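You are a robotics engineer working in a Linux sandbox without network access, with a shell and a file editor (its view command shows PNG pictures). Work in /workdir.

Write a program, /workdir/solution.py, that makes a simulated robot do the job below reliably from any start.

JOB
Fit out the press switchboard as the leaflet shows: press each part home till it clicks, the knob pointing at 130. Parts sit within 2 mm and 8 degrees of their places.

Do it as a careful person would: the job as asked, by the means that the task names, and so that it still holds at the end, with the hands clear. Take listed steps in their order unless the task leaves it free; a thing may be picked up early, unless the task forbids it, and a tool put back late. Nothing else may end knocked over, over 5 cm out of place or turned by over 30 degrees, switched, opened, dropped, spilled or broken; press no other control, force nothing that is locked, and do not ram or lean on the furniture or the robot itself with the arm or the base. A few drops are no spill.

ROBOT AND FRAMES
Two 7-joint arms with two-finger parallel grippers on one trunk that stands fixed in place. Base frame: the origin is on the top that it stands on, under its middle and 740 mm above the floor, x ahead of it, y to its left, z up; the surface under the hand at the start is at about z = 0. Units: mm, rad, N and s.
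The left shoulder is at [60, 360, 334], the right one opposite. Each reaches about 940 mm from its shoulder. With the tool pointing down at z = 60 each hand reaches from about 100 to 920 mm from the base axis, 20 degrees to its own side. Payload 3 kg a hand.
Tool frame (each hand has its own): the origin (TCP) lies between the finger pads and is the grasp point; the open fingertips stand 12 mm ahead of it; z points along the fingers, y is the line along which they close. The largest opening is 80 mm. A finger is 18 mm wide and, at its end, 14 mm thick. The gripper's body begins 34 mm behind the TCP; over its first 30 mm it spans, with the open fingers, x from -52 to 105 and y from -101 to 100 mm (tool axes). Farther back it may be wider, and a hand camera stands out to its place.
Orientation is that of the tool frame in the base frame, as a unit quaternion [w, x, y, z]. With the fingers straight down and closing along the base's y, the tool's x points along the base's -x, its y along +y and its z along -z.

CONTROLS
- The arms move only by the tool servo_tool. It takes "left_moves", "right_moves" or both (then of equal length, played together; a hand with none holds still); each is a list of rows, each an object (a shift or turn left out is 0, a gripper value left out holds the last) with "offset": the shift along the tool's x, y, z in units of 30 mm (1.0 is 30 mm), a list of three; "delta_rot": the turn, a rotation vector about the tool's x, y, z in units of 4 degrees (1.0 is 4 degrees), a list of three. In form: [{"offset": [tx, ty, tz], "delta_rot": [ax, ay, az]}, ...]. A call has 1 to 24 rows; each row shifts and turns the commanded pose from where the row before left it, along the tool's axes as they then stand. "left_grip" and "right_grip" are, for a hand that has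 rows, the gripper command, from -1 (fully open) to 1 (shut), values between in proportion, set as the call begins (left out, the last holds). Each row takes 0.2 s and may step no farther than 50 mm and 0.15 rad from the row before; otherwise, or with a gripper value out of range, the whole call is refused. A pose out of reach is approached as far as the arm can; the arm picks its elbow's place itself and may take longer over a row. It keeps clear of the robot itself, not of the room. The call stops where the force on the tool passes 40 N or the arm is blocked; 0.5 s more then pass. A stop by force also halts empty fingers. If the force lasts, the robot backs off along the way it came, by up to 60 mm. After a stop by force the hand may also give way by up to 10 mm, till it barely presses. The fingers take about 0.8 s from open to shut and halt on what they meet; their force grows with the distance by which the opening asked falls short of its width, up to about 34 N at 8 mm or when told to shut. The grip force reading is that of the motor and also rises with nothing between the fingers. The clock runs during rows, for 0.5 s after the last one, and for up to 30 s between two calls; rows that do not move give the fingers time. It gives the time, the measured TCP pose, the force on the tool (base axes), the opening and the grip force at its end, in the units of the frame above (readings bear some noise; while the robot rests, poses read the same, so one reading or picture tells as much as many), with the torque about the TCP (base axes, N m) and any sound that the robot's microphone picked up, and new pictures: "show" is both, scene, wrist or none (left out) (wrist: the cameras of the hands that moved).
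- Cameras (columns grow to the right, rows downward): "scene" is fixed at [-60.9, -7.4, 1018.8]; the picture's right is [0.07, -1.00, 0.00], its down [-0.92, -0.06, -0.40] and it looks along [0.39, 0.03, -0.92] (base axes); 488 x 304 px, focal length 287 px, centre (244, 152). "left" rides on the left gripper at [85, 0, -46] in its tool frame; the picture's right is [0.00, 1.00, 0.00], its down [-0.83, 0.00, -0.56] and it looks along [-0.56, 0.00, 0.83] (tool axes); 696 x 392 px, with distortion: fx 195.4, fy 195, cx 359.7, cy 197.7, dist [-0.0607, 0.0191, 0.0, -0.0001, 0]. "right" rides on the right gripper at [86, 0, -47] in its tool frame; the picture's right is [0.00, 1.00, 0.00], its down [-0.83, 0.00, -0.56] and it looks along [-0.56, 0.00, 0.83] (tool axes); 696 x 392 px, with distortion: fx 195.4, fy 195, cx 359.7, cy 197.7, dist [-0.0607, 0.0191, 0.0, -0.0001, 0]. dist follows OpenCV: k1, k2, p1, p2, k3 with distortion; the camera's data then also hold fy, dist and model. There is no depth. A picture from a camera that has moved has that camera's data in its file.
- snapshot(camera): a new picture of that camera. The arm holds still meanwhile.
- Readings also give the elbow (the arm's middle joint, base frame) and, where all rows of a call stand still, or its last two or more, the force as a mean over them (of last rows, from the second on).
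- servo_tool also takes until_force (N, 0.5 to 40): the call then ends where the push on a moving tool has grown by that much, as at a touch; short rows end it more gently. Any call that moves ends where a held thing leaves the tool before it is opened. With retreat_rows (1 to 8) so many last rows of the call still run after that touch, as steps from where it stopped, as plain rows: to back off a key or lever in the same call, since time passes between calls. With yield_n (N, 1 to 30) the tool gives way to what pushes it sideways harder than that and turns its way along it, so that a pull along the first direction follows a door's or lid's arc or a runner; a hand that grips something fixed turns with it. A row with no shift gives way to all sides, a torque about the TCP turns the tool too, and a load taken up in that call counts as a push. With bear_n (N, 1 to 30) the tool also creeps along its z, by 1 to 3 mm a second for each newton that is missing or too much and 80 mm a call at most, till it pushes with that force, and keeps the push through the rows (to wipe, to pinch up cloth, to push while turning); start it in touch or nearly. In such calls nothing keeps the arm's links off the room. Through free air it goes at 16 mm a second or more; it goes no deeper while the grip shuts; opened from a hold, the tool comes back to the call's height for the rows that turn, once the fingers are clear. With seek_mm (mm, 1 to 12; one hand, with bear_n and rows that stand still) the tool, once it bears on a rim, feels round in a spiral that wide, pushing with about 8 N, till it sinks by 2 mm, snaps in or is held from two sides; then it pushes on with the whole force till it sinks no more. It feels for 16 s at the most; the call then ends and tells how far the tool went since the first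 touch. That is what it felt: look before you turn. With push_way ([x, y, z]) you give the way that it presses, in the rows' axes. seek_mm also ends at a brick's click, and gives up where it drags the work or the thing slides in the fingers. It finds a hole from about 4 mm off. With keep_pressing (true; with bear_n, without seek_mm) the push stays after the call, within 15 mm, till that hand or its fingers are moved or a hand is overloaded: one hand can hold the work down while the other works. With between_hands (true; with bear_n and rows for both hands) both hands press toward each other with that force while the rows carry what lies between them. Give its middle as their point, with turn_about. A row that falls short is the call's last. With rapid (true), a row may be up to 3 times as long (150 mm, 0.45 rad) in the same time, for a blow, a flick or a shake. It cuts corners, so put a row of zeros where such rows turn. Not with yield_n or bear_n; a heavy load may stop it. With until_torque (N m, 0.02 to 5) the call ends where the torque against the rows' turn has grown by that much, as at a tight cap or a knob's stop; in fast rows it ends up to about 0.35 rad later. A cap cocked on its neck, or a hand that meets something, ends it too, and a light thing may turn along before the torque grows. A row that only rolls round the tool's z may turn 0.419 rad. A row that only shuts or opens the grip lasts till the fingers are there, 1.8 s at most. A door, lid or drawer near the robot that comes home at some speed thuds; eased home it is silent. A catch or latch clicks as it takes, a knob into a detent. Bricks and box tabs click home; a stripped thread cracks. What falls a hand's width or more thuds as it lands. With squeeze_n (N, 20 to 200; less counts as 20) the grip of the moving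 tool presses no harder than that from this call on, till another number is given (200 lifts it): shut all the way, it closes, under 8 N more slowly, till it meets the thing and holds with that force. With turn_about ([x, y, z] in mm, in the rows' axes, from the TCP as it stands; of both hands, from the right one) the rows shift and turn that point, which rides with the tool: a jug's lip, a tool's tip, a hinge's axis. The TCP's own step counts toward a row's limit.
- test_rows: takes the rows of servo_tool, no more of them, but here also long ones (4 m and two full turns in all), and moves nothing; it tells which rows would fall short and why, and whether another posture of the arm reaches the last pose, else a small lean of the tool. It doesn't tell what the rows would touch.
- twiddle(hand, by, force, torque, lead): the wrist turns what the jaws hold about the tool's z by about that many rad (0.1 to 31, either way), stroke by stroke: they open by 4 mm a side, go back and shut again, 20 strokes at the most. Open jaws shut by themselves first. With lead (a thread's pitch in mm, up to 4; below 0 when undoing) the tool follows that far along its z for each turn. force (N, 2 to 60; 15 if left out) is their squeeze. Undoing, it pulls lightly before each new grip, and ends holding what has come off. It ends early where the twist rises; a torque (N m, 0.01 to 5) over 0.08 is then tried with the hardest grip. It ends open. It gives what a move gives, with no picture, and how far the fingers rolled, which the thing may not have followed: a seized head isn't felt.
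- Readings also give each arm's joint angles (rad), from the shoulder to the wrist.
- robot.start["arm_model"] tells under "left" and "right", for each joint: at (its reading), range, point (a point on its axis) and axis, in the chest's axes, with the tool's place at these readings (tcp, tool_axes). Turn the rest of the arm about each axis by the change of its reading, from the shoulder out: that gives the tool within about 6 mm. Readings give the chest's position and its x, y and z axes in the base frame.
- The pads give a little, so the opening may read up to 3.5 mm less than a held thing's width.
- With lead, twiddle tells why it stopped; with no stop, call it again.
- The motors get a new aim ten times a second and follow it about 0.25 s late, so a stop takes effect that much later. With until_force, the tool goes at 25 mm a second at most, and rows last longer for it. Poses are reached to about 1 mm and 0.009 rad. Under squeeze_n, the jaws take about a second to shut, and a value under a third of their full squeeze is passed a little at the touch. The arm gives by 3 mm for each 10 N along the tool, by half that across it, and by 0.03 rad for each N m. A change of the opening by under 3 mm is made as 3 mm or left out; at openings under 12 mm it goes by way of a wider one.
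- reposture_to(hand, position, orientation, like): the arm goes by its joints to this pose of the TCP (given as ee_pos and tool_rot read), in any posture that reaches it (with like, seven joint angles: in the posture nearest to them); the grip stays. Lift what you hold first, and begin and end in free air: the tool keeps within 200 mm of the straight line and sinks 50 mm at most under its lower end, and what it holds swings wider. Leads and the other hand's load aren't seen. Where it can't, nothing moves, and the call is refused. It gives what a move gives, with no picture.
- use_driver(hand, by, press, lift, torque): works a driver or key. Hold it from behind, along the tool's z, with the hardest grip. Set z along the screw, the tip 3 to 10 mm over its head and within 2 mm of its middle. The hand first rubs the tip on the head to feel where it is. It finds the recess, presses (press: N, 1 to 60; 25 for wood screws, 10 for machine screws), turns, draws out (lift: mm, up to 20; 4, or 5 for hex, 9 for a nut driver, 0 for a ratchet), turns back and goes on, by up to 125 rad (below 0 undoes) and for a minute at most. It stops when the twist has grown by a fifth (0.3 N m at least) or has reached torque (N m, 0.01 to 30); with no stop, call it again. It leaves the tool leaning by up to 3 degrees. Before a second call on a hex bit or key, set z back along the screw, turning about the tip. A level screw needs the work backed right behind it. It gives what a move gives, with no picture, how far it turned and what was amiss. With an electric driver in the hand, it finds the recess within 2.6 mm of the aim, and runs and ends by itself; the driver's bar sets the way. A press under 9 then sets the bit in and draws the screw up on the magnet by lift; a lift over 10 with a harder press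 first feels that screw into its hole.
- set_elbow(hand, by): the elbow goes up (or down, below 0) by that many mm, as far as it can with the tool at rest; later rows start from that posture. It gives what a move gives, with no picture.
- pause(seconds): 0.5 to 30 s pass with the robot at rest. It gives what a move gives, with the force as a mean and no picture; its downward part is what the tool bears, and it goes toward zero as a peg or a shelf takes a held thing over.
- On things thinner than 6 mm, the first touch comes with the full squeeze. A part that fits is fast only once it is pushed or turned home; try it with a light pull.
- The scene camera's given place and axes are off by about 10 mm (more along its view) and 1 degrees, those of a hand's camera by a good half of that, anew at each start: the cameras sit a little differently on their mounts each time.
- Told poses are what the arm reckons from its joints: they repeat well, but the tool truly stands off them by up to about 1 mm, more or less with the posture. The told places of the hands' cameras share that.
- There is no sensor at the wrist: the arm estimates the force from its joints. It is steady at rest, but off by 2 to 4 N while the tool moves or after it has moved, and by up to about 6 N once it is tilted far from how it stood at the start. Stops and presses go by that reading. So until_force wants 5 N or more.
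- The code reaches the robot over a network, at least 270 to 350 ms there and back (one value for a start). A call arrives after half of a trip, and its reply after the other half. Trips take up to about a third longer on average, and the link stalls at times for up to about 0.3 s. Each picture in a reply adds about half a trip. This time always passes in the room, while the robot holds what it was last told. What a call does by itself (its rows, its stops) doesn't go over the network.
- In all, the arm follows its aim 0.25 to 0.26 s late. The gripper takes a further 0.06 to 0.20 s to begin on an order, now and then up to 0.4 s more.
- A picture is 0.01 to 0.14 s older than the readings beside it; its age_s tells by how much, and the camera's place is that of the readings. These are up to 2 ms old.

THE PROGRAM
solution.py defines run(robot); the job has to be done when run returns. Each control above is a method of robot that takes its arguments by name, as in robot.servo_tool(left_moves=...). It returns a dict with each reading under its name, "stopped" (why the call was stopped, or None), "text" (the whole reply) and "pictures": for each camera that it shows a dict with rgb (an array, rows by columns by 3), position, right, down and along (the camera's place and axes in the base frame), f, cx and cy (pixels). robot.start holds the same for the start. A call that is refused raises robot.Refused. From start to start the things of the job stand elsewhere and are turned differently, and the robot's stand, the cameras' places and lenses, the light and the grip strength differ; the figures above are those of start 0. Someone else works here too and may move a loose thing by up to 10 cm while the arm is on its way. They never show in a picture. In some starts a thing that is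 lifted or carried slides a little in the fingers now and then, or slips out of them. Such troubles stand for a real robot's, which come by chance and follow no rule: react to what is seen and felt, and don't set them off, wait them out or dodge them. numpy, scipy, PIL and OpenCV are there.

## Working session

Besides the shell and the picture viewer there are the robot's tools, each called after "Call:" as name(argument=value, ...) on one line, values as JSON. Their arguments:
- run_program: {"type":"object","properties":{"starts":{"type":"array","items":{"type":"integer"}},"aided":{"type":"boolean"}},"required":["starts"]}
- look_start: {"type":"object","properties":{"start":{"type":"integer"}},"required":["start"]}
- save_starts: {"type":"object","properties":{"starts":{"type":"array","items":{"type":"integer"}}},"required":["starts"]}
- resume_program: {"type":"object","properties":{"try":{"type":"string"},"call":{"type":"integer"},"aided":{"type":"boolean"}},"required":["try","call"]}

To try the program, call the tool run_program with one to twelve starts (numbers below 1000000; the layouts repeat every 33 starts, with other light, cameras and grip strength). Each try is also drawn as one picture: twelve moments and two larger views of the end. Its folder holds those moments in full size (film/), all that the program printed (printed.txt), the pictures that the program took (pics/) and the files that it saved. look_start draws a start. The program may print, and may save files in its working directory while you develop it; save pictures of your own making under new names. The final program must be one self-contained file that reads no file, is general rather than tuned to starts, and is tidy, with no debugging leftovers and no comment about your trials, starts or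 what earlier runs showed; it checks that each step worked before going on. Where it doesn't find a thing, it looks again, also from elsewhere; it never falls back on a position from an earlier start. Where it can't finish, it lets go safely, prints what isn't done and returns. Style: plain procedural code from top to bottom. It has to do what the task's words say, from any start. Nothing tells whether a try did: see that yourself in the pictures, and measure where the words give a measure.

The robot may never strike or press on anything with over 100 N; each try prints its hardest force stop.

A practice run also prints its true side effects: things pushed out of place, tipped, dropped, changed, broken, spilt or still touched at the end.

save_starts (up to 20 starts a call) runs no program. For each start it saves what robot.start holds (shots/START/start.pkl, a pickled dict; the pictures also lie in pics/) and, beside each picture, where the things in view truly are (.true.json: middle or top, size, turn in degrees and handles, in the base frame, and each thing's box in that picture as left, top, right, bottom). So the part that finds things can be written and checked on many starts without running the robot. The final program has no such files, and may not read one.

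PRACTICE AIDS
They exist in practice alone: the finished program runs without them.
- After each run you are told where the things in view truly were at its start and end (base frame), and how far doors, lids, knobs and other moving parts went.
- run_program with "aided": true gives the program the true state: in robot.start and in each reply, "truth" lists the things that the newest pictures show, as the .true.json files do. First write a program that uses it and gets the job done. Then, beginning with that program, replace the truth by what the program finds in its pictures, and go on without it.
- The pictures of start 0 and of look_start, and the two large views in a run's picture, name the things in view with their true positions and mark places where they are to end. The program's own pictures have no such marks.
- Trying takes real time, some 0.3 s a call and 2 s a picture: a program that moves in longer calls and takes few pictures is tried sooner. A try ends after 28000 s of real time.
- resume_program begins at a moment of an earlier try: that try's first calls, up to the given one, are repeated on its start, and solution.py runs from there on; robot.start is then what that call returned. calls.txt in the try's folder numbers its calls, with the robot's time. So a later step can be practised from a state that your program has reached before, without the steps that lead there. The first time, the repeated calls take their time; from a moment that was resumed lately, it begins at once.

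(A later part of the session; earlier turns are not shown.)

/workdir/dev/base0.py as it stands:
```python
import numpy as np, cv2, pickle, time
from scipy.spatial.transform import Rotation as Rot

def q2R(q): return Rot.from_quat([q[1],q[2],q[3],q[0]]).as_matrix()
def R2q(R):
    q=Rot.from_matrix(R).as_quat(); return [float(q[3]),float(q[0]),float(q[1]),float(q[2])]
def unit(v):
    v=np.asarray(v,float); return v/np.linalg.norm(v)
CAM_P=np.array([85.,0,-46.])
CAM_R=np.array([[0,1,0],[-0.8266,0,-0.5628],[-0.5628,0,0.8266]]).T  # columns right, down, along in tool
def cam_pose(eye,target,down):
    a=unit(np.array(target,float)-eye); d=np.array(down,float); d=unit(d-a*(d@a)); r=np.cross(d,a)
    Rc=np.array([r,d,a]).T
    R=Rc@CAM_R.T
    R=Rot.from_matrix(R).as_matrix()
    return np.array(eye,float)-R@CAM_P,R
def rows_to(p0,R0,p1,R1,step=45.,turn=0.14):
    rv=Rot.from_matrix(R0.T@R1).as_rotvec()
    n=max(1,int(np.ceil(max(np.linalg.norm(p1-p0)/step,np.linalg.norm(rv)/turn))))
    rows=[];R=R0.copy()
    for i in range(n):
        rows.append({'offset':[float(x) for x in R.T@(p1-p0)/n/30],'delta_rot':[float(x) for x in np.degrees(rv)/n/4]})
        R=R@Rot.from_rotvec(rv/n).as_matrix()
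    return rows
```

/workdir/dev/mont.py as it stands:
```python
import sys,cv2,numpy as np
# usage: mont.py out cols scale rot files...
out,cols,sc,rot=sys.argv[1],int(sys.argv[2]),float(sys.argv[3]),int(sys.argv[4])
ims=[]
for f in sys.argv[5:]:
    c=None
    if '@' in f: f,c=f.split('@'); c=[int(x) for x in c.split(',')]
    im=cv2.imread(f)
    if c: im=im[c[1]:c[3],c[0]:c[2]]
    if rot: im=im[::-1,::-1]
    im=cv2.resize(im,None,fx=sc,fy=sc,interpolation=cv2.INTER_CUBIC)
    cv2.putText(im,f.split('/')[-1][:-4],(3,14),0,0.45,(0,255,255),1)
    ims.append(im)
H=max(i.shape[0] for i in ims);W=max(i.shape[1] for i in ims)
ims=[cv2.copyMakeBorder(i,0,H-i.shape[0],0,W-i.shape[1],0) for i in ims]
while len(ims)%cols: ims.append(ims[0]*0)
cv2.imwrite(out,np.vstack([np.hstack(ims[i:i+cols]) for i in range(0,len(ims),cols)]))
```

View /workdir/tmp/a.png

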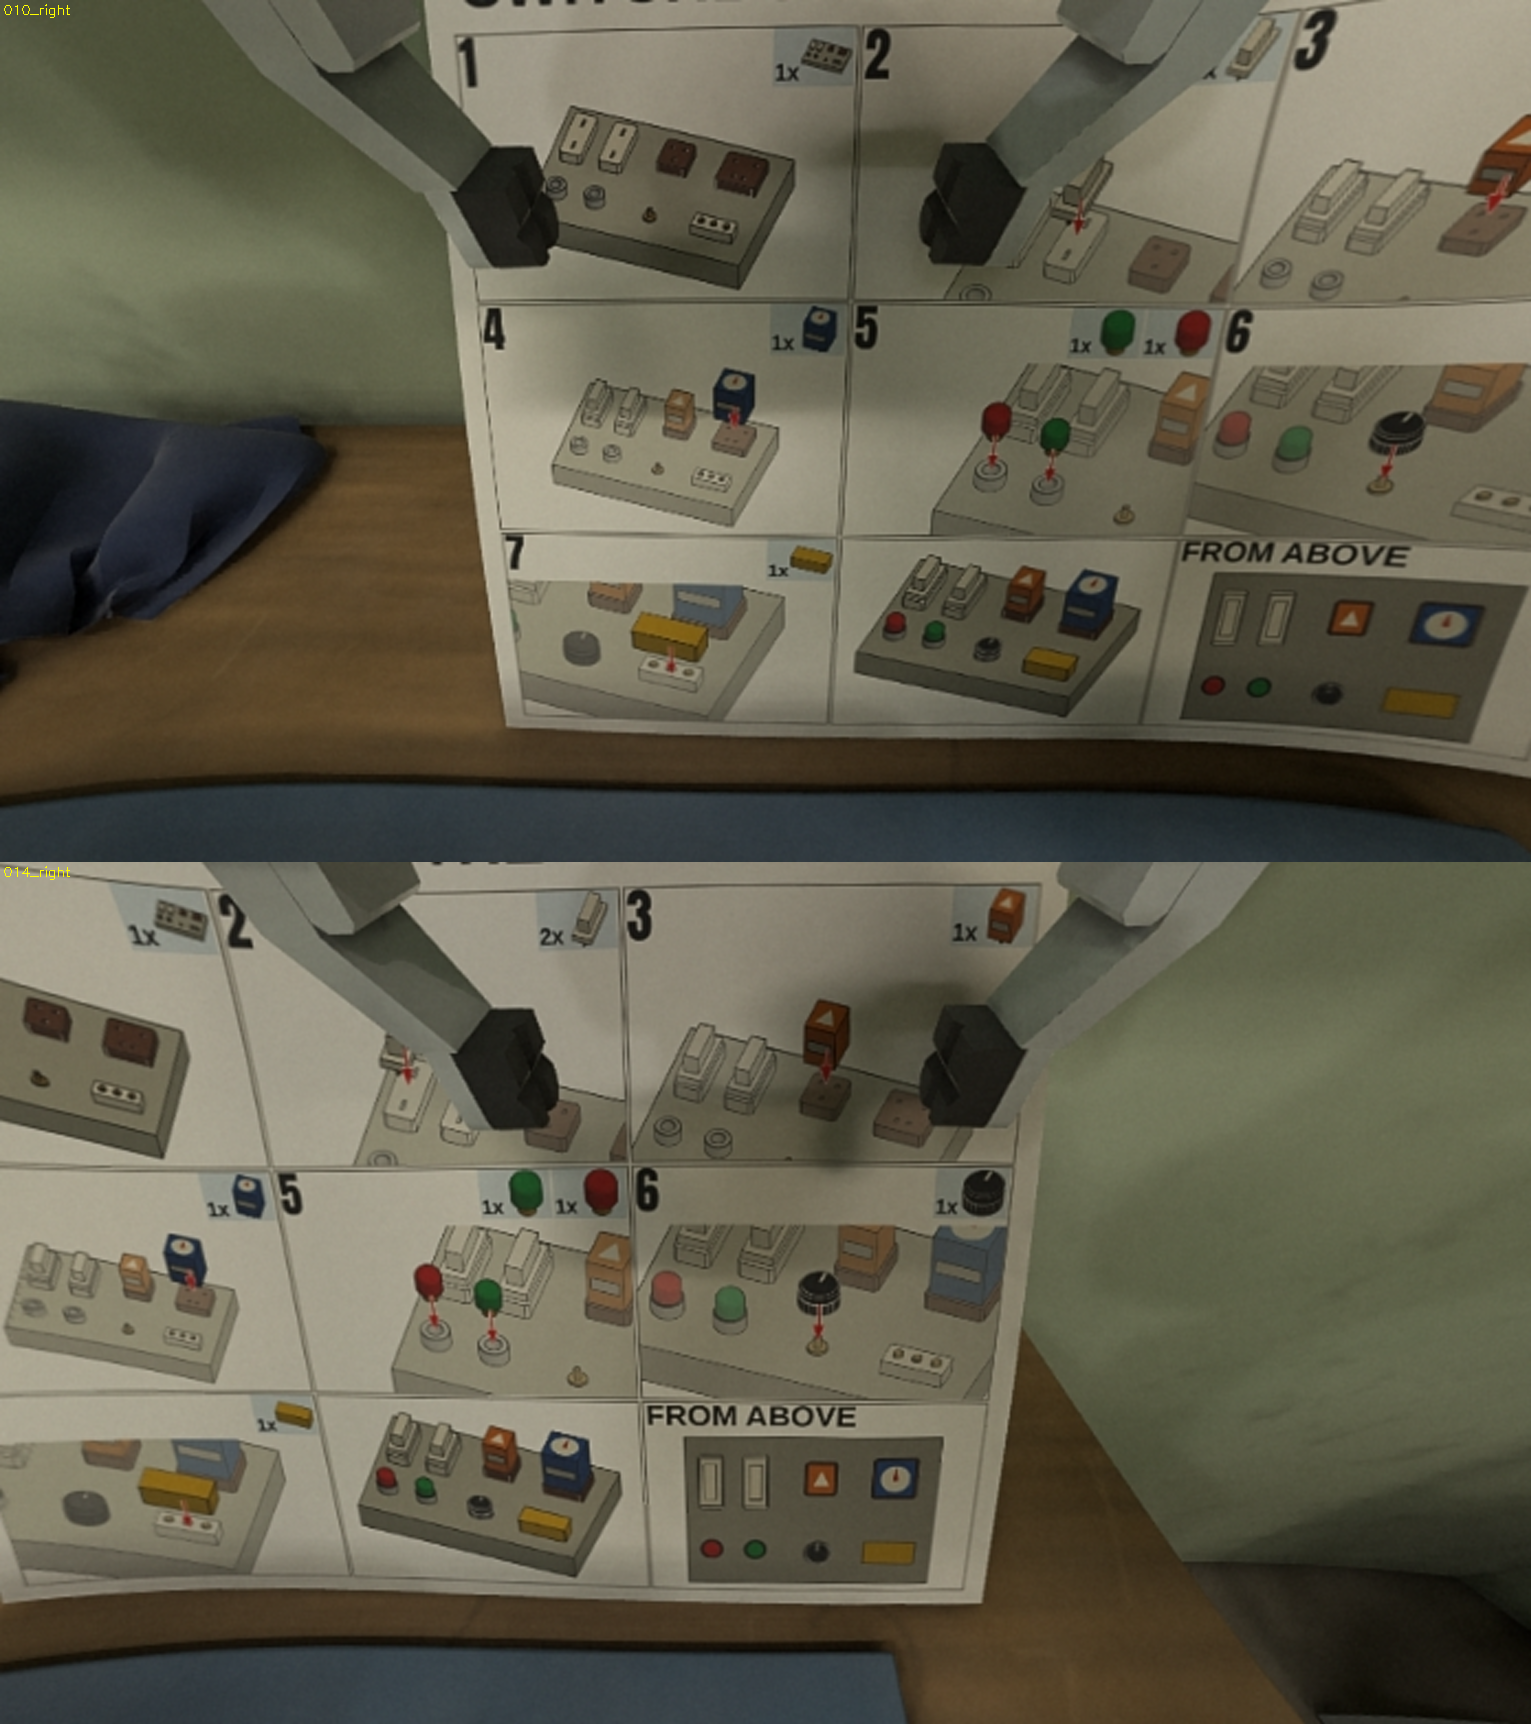

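View /workdir/tmp/b.png

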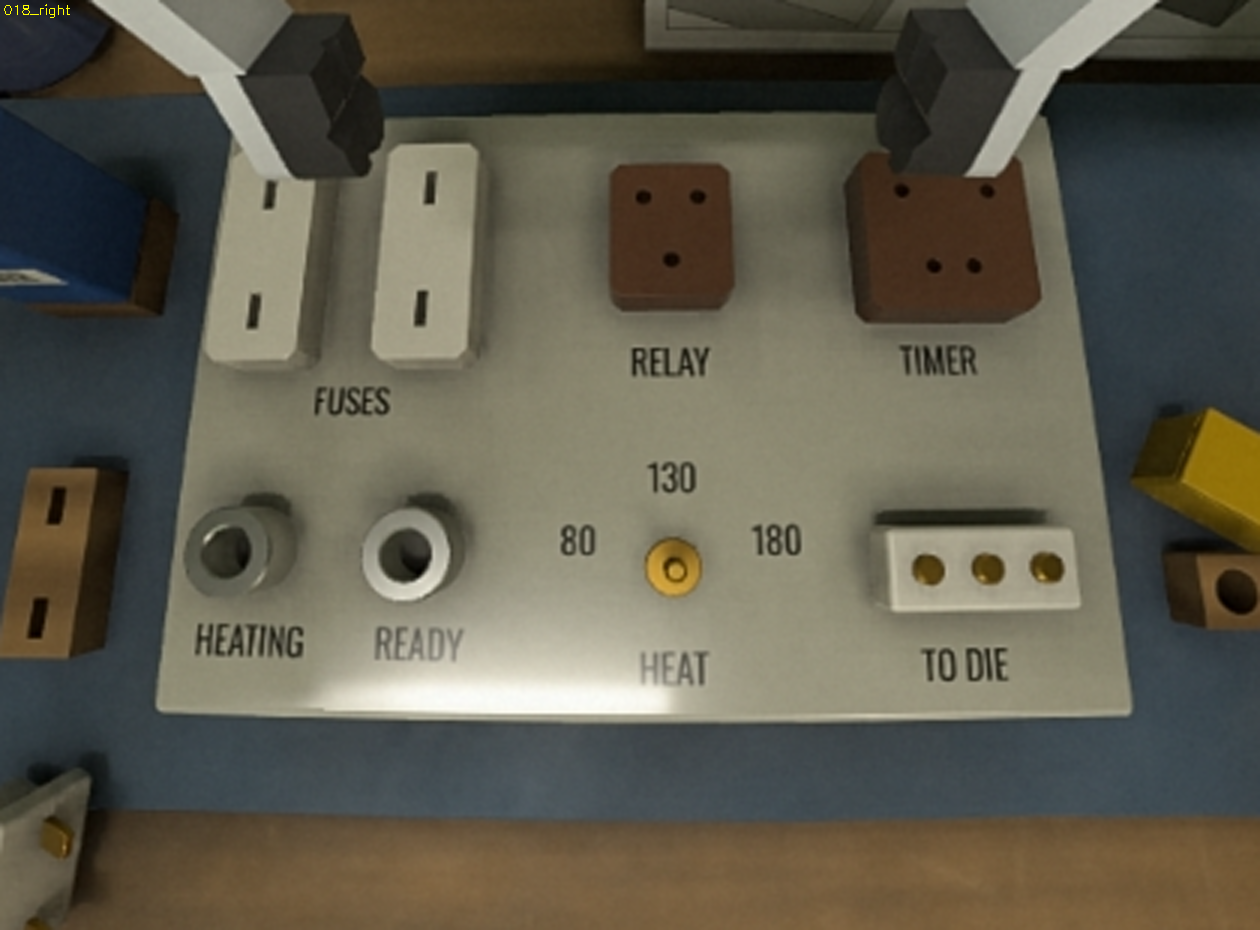

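View /workdir/tmp/c.png

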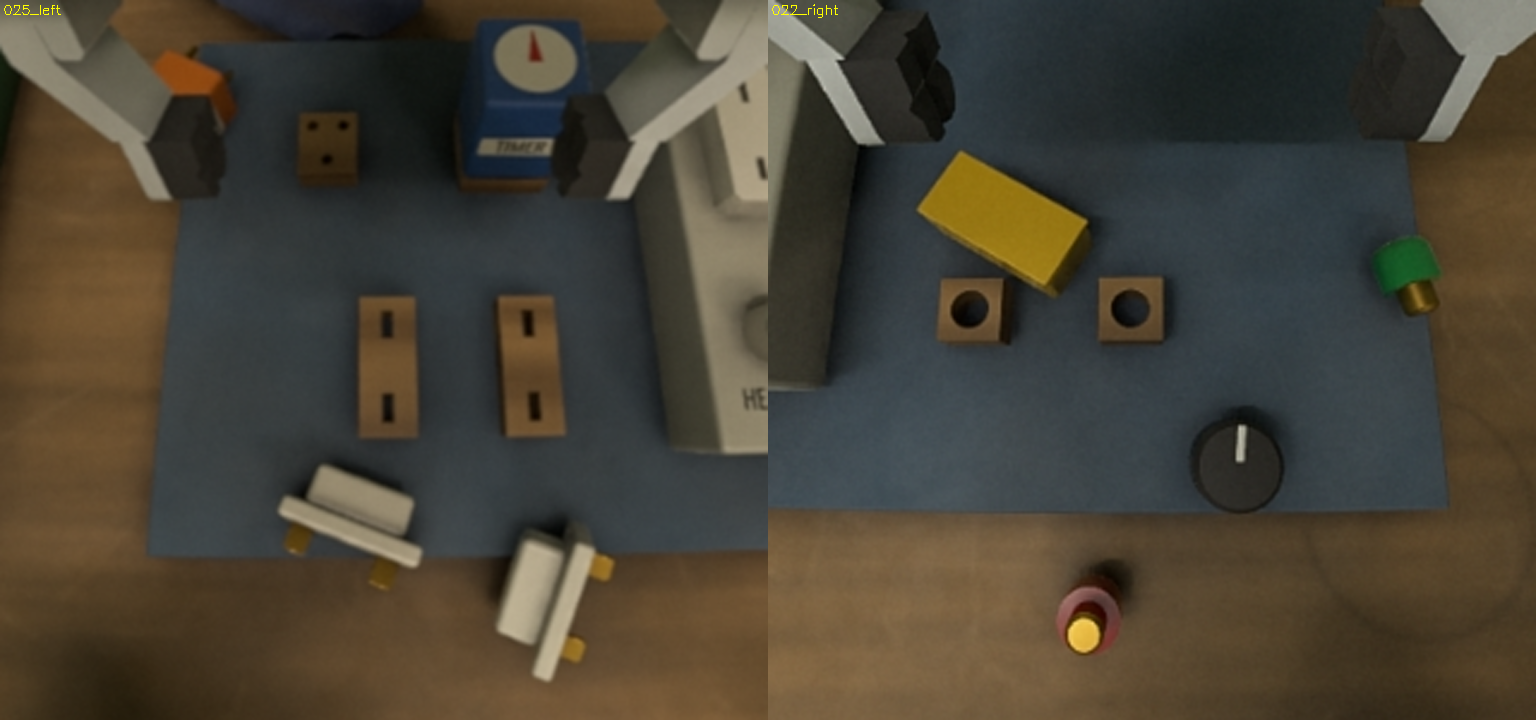

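```bash
cd /workdir
cat dev/base0.py > solution.py; cat >> solution.py <<'EOF'

def run(robot):
    st=[robot.start]; shots=[]
    def go(h,p,R,g=None):
        s=st[0]
        rows=rows_to(np.array(s[h+'_ee_pos']),q2R(s[h+'_tool_rot']),np.array(p,float),R)
        for i in range(0,len(rows),24):
            kw={h+'_moves':rows[i:i+24]}
            if g is not None: kw[h+'_grip']=g
            st[0]=robot.servo_tool(**kw)
        s=st[0]
        print(h,np.round(p,1),s[h+'_ee_pos'],np.round(Rot.from_matrix(R.T@q2R(s[h+'_tool_rot'])).as_rotvec(),4),s['stopped'],s['time'],s[h+'_joint angles'])
    def snap(h):
        st[0]=robot.pause(seconds=0.5)
        r=robot.snapshot(camera=h); shots.append((h,r['pictures'][h],{k:v for k,v in st[0].items() if k not in('pictures','truth','text')})); return r
    D=np.diag([-1.,1,-1])
    def Rz(a): return Rot.from_euler('z',a,degrees=True).as_matrix()
    go('left',[380,120,250],D)
    go('right',*cam_pose([380,-190,290],[380,120,290],[0,0,1]))
    snap('right')
    for a in (45,90,-45,-90):
        go('left',[380,120,250],Rz(a/2)@D)
        go('left',[380,120,250],Rz(a)@D); 
        if abs(a)==90: go('right',*cam_pose([380,-110,290],[380,120,290],[0,0,1]))
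        snap('right')
        if abs(a)==90: go('right',*cam_pose([380,-190,290],[380,120,290],[0,0,1]))
    go('left',[380,120,250],D,1)
    go('right',*cam_pose([380,-120,220],[380,120,250],[0,0,1]))
    snap('right'); snap('left')
    go('left',[380,120,250],Rz(60)@D,0)
    snap('right'); snap('left')
    go('left',[380,120,250],D,-1)
    go('right',[350,-300,250],D)
    # board views
    for eye,tg,dn in [([365,-20,210],[365,-20,50],[1,0,0]),([300,60,160],[380,50,50],[1,0,0]),([300,-90,160],[380,-80,50],[1,0,0]),([365,120,190],[365,0,50],[0,-1,0]),([230,-20,170],[365,-20,50],[1,0,0])]:
        go('left',*cam_pose(np.array(eye,float),tg,dn)); snap('left')
    go('left',[350,300,250],D)
    for eye,tg,dn in [([230,230,130],[230,225,20],[1,0,0]),([190,230,140],[240,225,20],[1,0,0]),([230,320,130],[230,240,20],[0,-1,0]),([440,350,150],[451,354,20],[1,0,0]),([450,430,140],[451,354,20],[0,-1,0]),([370,354,140],[451,354,20],[1,0,0]),([350,200,180],[425,190,40],[1,0,0]),([425,290,180],[425,190,40],[0,-1,0])]:
        go('left',*cam_pose(np.array(eye,float),tg,dn)); snap('left')
    go('left',[350,300,250],D)
    for eye,tg,dn in [([365,-20,210],[365,-20,50],[1,0,0]),([365,-160,190],[365,-40,50],[0,1,0]),([300,-270,140],[310,-260,20],[1,0,0]),([300,-380,130],[312,-387,20],[1,0,0]),([240,-370,140],[300,-370,20],[1,0,0]),([290,-210,140],[220,-280,20],[0,-1,0])]:
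        go('right',*cam_pose(np.array(eye,float),tg,dn)); snap('right')
    pickle.dump(shots,open('shots.pkl','wb'))
EOF
```

```text
(no output)
```

Call:
run_program(starts=[0])

```text
start 0: the program ran to its end; ended at 139 s after 96 calls; force stops 0; side effects: none; picture: runs/005_start0/film.png
truly, at the start (base frame, mm): fuse carrier middle [212.0, 181.0, 20.0], turned 131.0 degrees; fuse carrier middle [242.0, 266.0, 24.0], turned -20.0 degrees; heater relay middle [451.0, 354.0, 27.0], turned 76.0 degrees; press timer middle [425.0, 190.0, 49.0], turned -90.0 degrees; red pilot lamp middle [191.0, -266.0, 15.0], turned -10.0 degrees; green pilot lamp middle [312.0, -387.0, 23.0], turned -62.0 degrees; heat knob middle [244.0, -317.0, 22.0], turned -95.0 degrees; terminal cover middle [334.0, -232.0, 23.0], turned 59.0 degrees; switchboard leaflet middle [620.0, -235.0, 133.0], turned -91.0 degrees; blue work shorts middle [626.0, 319.0, 33.0], its own corners (two of the hem, then the upper outer ends) [[574.0, 328.0, 1.0], [579.0, 211.0, 1.0], [687.0, 197.0, 3.0], [714.0, 346.0, 3.0]], the middle of its top edge [642.0, 241.0, 1.0], 18% lying open; press switchboard middle [365.0, -20.0, 41.0], turned -90.0 degrees
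truly, at the end (base frame, mm): fuse carrier middle [212.0, 181.0, 20.0], turned 131.0 degrees; fuse carrier middle [242.0, 266.0, 24.0], turned -20.0 degrees; heater relay middle [451.0, 354.0, 27.0], turned 76.0 degrees; press timer middle [425.0, 190.0, 49.0], turned -90.0 degrees; red pilot lamp middle [191.0, -266.0, 15.0], turned -10.0 degrees; green pilot lamp middle [312.0, -387.0, 23.0], turned -62.0 degrees; heat knob middle [244.0, -317.0, 22.0], turned -95.0 degrees; terminal cover middle [334.0, -232.0, 23.0], turned 59.0 degrees; press switchboard middle [365.0, -20.0, 41.0], turned -90.0 degrees; electrical parts board middle [365.0, -20.0, 13.0], turned -90.0 degrees; blue work shorts middle [626.0, 319.0, 33.0], its own corners (two of the hem, then the upper outer ends) [[574.0, 328.0, 1.0], [579.0, 211.0, 1.0], [687.0, 197.0, 3.0], [714.0, 346.0, 3.0]], the middle of its top edge [642.0, 241.0, 1.0], 18% lying open; switchboard leaflet middle [620.0, -235.0, 133.0], turned -91.0 degrees; green tray middle [380.0, 642.0, 20.0], turned -90.0 degrees
 116.8] [-0.0014  0.0012 -0.0032] None 61.2 [0.754, 0.379, 0.195, 2.166, -0.239, 0.674, 1.133]
left [365.   30.4 153.7] [365.6, 29.9, 153.7] [-0.0011 -0.0009  0.0057] None 66.3 [0.346, 0.017, 0.473, 2.618, 0.162, 0.431, -0.902]
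left [323.7 -20.  146.1] [323.7, -20.3, 146.5] [-0.0022 -0.0043 -0.0017] None 71.4 [0.539, 0.072, 0.419, 2.58, -0.607, 0.419, 1.506]
left [350 300 250] [349.7, 299.6, 250.4] [-0.002  0.002 -0.004] None 75.6 [0.353, -0.728, -0.168, 2.944, -0.141, 0.925, 0.316]
left [274.4 226.1  44.2] [274.3, 226.6, 44.0] [-0.006  -0.0029  0.001 ] None 77.7 [0.625, 0.19, -0.171, 2.786, 0.454, 0.761, 0.005]
left [264.  227.4  77.8] [264.3, 227.3, 77.4] [ 0.0048  0.0032 -0.0018] None 82.8 [2.471, 0.831, -1.552, 2.972, 1.382, 1.047, -0.414]
left [230.  233.6  86.7] [251.9, 228.9, 81.6] [ 0.0975  0.0904 -0.8804] None 86.6 [2.672, 1.215, -1.48, 3.033, 1.569, 1.319, -1.028]
left [491.4 352.5  68.2] [294.4, 250.2, 78.6] [-0.093  -0.315   0.5682] None 89.9 [2.34, 1.131, -1.471, 2.906, 1.428, 1.271, -1.065]
left [450.4 346.6  91.2] [450.0, 347.1, 90.9] [0.0012 0.0078 0.003 ] None 94.4 [1.667, 0.944, -1.384, 2.634, 1.353, 0.909, -2.402]
left [454.8 354.   93.7] [455.6, 353.3, 93.6] [0.008 0.004 0.   ] None 99.3 [1.635, 1.049, -1.417, 2.604, 1.407, 1.063, -0.883]
left [429.6 196.1 125.3] [429.4, 195.5, 125.1] [-0.005  -0.001  -0.0041] None 102.6 [1.991, 1.009, -1.52, 2.552, 1.283, 1.211, -0.476]
left [425.  204.  135.9] [424.0, 204.0, 135.6] [0.003  0.0055 0.0113] None 107.6 [2.101, 0.845, -1.557, 2.637, 1.194, 0.955, -1.993]
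left [350 300 250] [349.8, 300.2, 249.7] [ 0.002  0.    -0.004] None 112.5 [2.36, 1.216, -2.133, 2.864, 0.944, 1.374, -0.539]
right [409.4 -20.  124.1] [410.2, -20.1, 123.3] [ 0.0057 -0.0011  0.0018] None 114.8 [0.052, 0.492, 0.623, 2.082, 0.089, 1.131, 0.63]
right [365.  -70.4 153.7] [366.1, -70.7, 154.6] [ 0.0042  0.002  -0.0016] None 120.0 [-0.082, -0.082, 0.86, 2.7, 0.328, 0.436, -1.086]
right [ 351.3 -263.2   58.4] [350.7, -262.4, 57.5] [-0.0054  0.0056 -0.0021] None 125.0 [-0.384, 0.241, 0.583, 2.674, 0.077, 0.763, 0.127]
right [ 353.4 -385.1   49.6] [352.7, -385.5, 49.1] [-0.009  -0.0001  0.0046] None 128.1 [-0.438, 0.215, 0.347, 2.704, -0.236, 0.738, 0.157]
right [ 318.1 -370.    83. ] [318.2, -370.1, 83.4] [-0.004   0.0019 -0.0003] None 132.2 [-1.058, -0.3, 1.281, 3.023, 0.766, 0.464, -0.541]
right [ 261.4 -288.3   91. ] [261.2, -288.9, 90.5] [-0.0023 -0.0084  0.0034] None 137.1 [-1.094, -0.614, 1.518, 2.899, 0.951, 1.171, 1.066]
```

```bash
cd /workdir; P=runs/005_start0/pics; ls $P/*.png | tr '\n' ' '; head -20 runs/005_start0/printed.txt | cut -c1-200; F=$(ls $P/*_right.png | sed -n '2,8p'); python3 dev/mont.py tmp/a.png 3 1.7 1 $(for f in $F; do echo $f@190,50,510,310; done)
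```

```text
runs/005_start0/pics/000_left.png runs/005_start0/pics/000_right.png runs/005_start0/pics/000_scene.png runs/005_start0/pics/005_right.png runs/005_start0/pics/010_right.png runs/005_start0/pics/016_right.png runs/005_start0/pics/022_right.png runs/005_start0/pics/028_right.png runs/005_start0/pics/034_right.png runs/005_start0/pics/036_left.png runs/005_start0/pics/040_right.png runs/005_start0/pics/042_left.png runs/005_start0/pics/049_left.png runs/005_start0/pics/052_left.png runs/005_start0/pics/056_left.png runs/005_start0/pics/060_left.png runs/005_start0/pics/064_left.png runs/005_start0/pics/069_left.png runs/005_start0/pics/073_left.png runs/005_start0/pics/077_left.png runs/005_start0/pics/080_left.png runs/005_start0/pics/084_left.png runs/005_start0/pics/088_left.png runs/005_start0/pics/091_left.png runs/005_start0/pics/095_left.png runs/005_start0/pics/100_right.png runs/005_start0/pics/104_right.png runs/005_start0/pics/107_right.png runs/005_start0/pics/111_right.png runs/005_start0/pics/114_right.png runs/005_start0/pics/118_right.png left [380 120 250] [379.8, 120.3, 249.7] [ 0.    -0.004 -0.002] None 2.1 [0.377, -0.344, 0.274, 2.656, 0.122, 0.819, 0.553]
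right [ 380.  -104.1  334.4] [379.8, -103.6, 334.6] [-0.0001 -0.0023 -0.0032] None 5.5 [1.028, -0.661, -0.553, 2.806, 0.967, 0.618, -1.817]
left [380 120 250] [380.2, 120.2, 249.6] [ 0.      0.     -0.0041] None 8.7 [0.316, -0.347, 0.335, 2.653, 0.152, 0.824, 0.923]
left [380 120 250] [379.6, 119.9, 250.4] [ 0.      0.     -0.0005] None 10.1 [0.255, -0.358, 0.398, 2.651, 0.185, 0.831, 1.292]
left [380 120 250] [379.7, 119.9, 250.4] [0.    0.    0.004] None 12.8 [0.257, -0.358, 0.396, 2.651, 0.183, 0.831, 1.286]
left [380 120 250] [379.9, 120.1, 249.5] [-0.0042 -0.0014 -0.0057] None 14.8 [0.126, -0.377, 0.529, 2.648, 0.251, 0.843, 2.03]
right [380.  -24.1 334.4] [379.1, -23.9, 334.0] [-0.0006  0.0008  0.0019] None 16.0 [1.241, -0.482, -0.527, 2.681, 1.21, 0.501, -1.88]
right [ 380.  -104.1  334.4] [380.2, -104.7, 334.3] [ 0.0007 -0.0042  0.0012] None 18.9 [1.021, -0.661, -0.553, 2.808, 0.969, 0.621, -1.819]
left [380 120 250] [379.3, 120.1, 249.2] [-0.0012 -0.0059  0.006 ] None 22.7 [0.428, -0.34, 0.222, 2.66, 0.098, 0.812, 0.173]
left [380 120 250] [380.5, 119.9, 250.3] [ 0.0045  0.0003 -0.004 ] None 24.1 [0.485, -0.333, 0.161, 2.653, 0.077, 0.82, -0.199]
left [380 120 250] [380.6, 120.0, 250.3] [-0.0014  0.0071  0.0005] None 26.8 [0.482, -0.33, 0.164, 2.648, 0.068, 0.827, -0.195]
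left [380 120 250] [379.7, 119.6, 249.8] [-0.0057 -0.0028  0.    ] None 28.8 [0.597, -0.333, 0.049, 2.66, 0.021, 0.808, -0.941]
right [380.  -24.1 334.4] [379.5, -23.9, 334.5] [-0.0019  0.0008 -0.0006] None 30.0 [1.262, -0.489, -0.546, 2.681, 1.196, 0.492, -1.873]
right [ 380.  -104.1  334.4] [380.0, -104.7, 334.8] [ 0.0032  0.0021 -0.0001] None 32.9 [1.031, -0.668, -0.559, 2.81, 0.949, 0.611, -1.803]
left [380 120 250] [379.9, 120.3, 249.0] [-0.004  0.     0.   ] None 36.1 [0.358, -0.342, 0.293, 2.655, 0.127, 0.822, 0.548]
right [380.  -40.3 274.7] [380.4, -40.4, 274.4] [-0.0003 -0.006  -0.0032] None 37.3 [1.428, -0.417, -0.82, 2.714, 1.541, 0.574, -2.346]
left [380 120 250] [379.7, 120.5, 250.2] [ 0.0007  0.0027 -0.0018] None 43.1 [0.194, -0.368, 0.459, 2.651, 0.22, 0.834, 1.525]
left [380 120 250] [380.6, 119.4, 250.2] [0.002 0.004 0.   ] None 49.0 [0.354, -0.34, 0.293, 2.649, 0.138, 0.826, 0.538]
right [ 350 -300  250] [349.1, -300.0, 250.6] [0.    0.004 0.002] None 52.5 [-0.101, -0.756, 0.344, 2.937, 0.29, 0.953, -0.016]
left [409.4 -20.  124.1] [409.6, -19.6, 124.2] [-0.0044 -0.0074  0.0007] None 54.3 [0.426, 0.48, 0.298, 1.986, 0.26, 1.166, 0.56]
```

View /workdir/tmp/a.png

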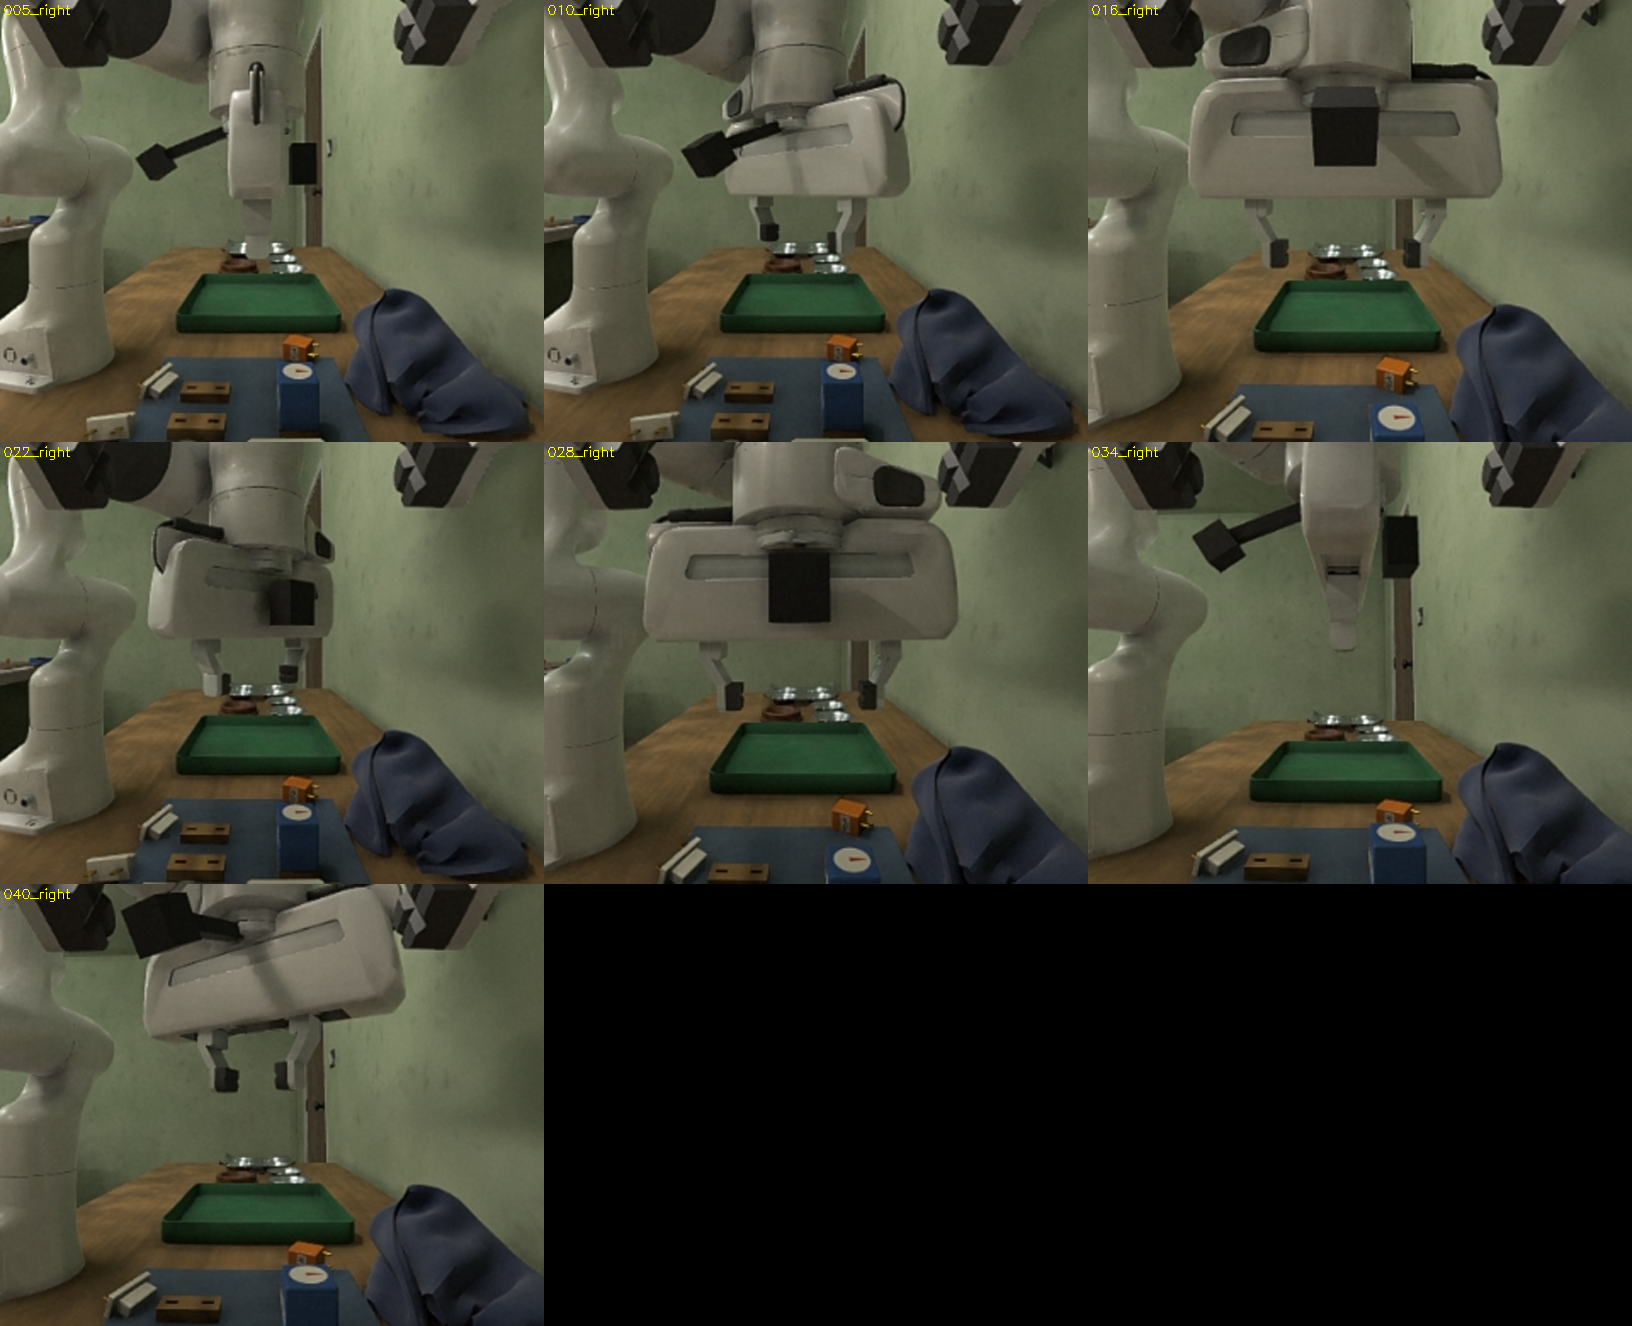

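```bash
cd /workdir; cat > dev/g0.py <<'EOF'
import sys; sys.path.insert(0,'/workdir/dev')
from base0 import *
def proj(pic,X):
    R=np.array([pic['right'],pic['down'],pic['along']]); c=(np.asarray(X,float)-pic['position'])@R.T
    x=c[...,0]/c[...,2]; y=c[...,1]/c[...,2]
    k1,k2,p1,p2,k3=pic.get('dist',[0]*5); r2=x*x+y*y; d=1+k1*r2+k2*r2*r2+k3*r2**3
    return np.stack([pic['f']*(x*d+2*p1*x*y+p2*(r2+2*x*x))+pic['cx'],pic.get('fy',pic['f'])*(y*d+p1*(r2+2*y*y)+2*p2*x*y)+pic['cy']],-1)
def ortho(pic,o,u,v,ur,vr,s=4,grid=10):
    us=np.arange(ur[0]*s,ur[1]*s)/s; vs=np.arange(vr[0]*s,vr[1]*s)/s
    X=np.array(o,float)+us[None,:,None]*np.array(u,float)+vs[:,None,None]*np.array(v,float)
    uv=proj(pic,X).astype(np.float32)-0.5
    im=cv2.remap(np.ascontiguousarray(pic['rgb'][:,:,::-1]),uv[...,0],uv[...,1],cv2.INTER_CUBIC)
    im=(255*(im/255.)**0.7).astype(np.uint8)
    ov=im.copy()
    if grid:
        for a in range(int(np.ceil(ur[0]/grid))*grid,ur[1],grid):
            x=int((a-ur[0])*s); cv2.line(ov,(x,0),(x,im.shape[0]),(0,255,255),1)
        for a in range(int(np.ceil(vr[0]/grid))*grid,vr[1],grid):
            x=int((a-vr[0])*s); cv2.line(ov,(0,x),(im.shape[1],x),(0,255,255),1)
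        im=cv2.addWeighted(im,0.78,ov,0.22,0)
        k=grid*(2 if grid*s<40 else 1)
        for a in range(int(np.ceil(ur[0]/k))*k,ur[1],k): cv2.putText(im,str(a),(int((a-ur[0])*s)-8,10),0,0.35,(0,255,255),1)
        for a in range(int(np.ceil(vr[0]/k))*k,vr[1],k): cv2.putText(im,str(a),(0,int((a-vr[0])*s)+3),0,0.35,(0,255,255),1)
    return im
def grid_save(f,ims,cols):
    H=max(i.shape[0] for i in ims);W=max(i.shape[1] for i in ims)
    ims=[cv2.copyMakeBorder(i,0,H-i.shape[0],0,W-i.shape[1],0) for i in ims]
    while len(ims)%cols: ims.append(ims[0]*0)
    cv2.imwrite(f,np.vstack([np.hstack(ims[i:i+cols]) for i in range(0,len(ims),cols)]))
EOF
cat > tmp/t.py <<'EOF'
import sys; sys.path.insert(0,'/workdir/dev')
from g0 import *
S=pickle.load(open('runs/005_start0/shots.pkl','rb'))
ims=[]
for i,ax,off in [(5,0,0),(0,0,0),(4,1,0),(2,1,0)]:
    h,pic,st=S[i]; p=np.array(st['left_ee_pos']);R=q2R(st['left_tool_rot'])
    ims.append(ortho(pic,p,R[:,ax],R[:,2],(-125,125),(-170,30),3))
grid_save('tmp/a.png',ims,2)
EOF
python3 tmp/t.py
```

```text
(no output)
```

View /workdir/tmp/a.png

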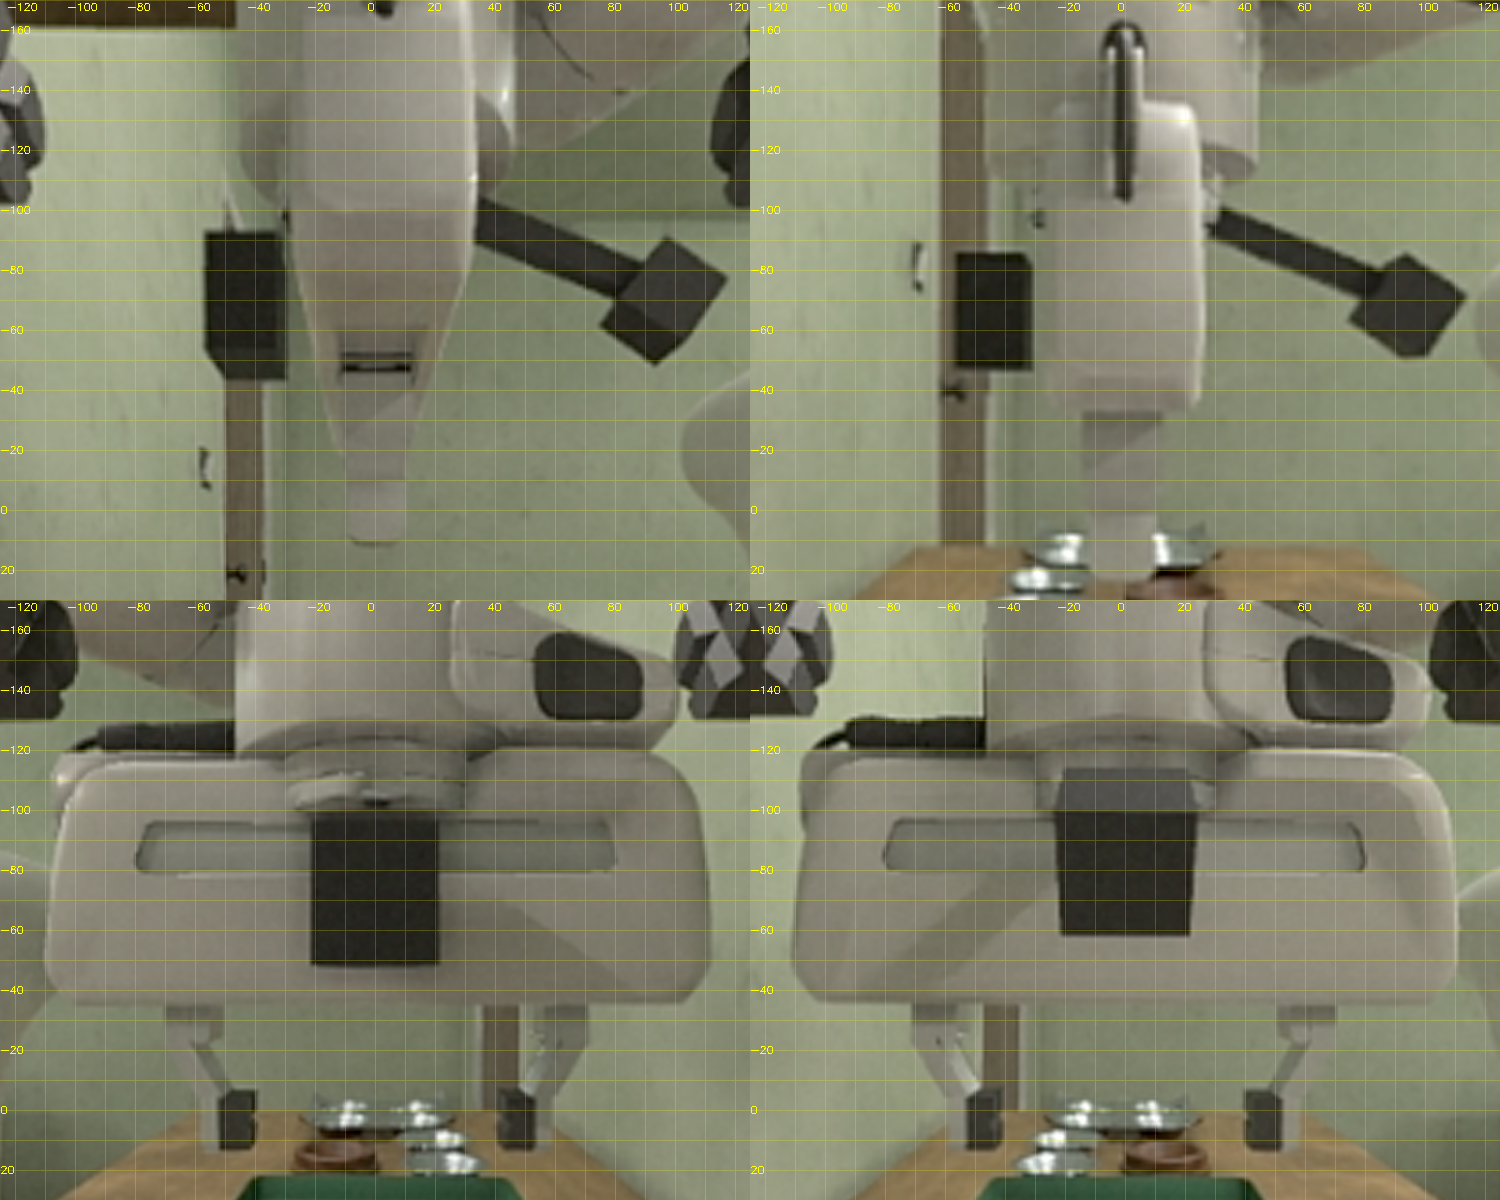

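```bash
cd /workdir
P=runs/005_start0/pics; python3 dev/mont.py tmp/a.png 3 2.2 1 $(for f in 069_left 073_left 077_left 084_left 088_left 091_left 095_left 107_right 111_right 114_right 118_right 064_left; do echo $P/$f.png@240,100,480,290; done)
```

```text
(no output)
```

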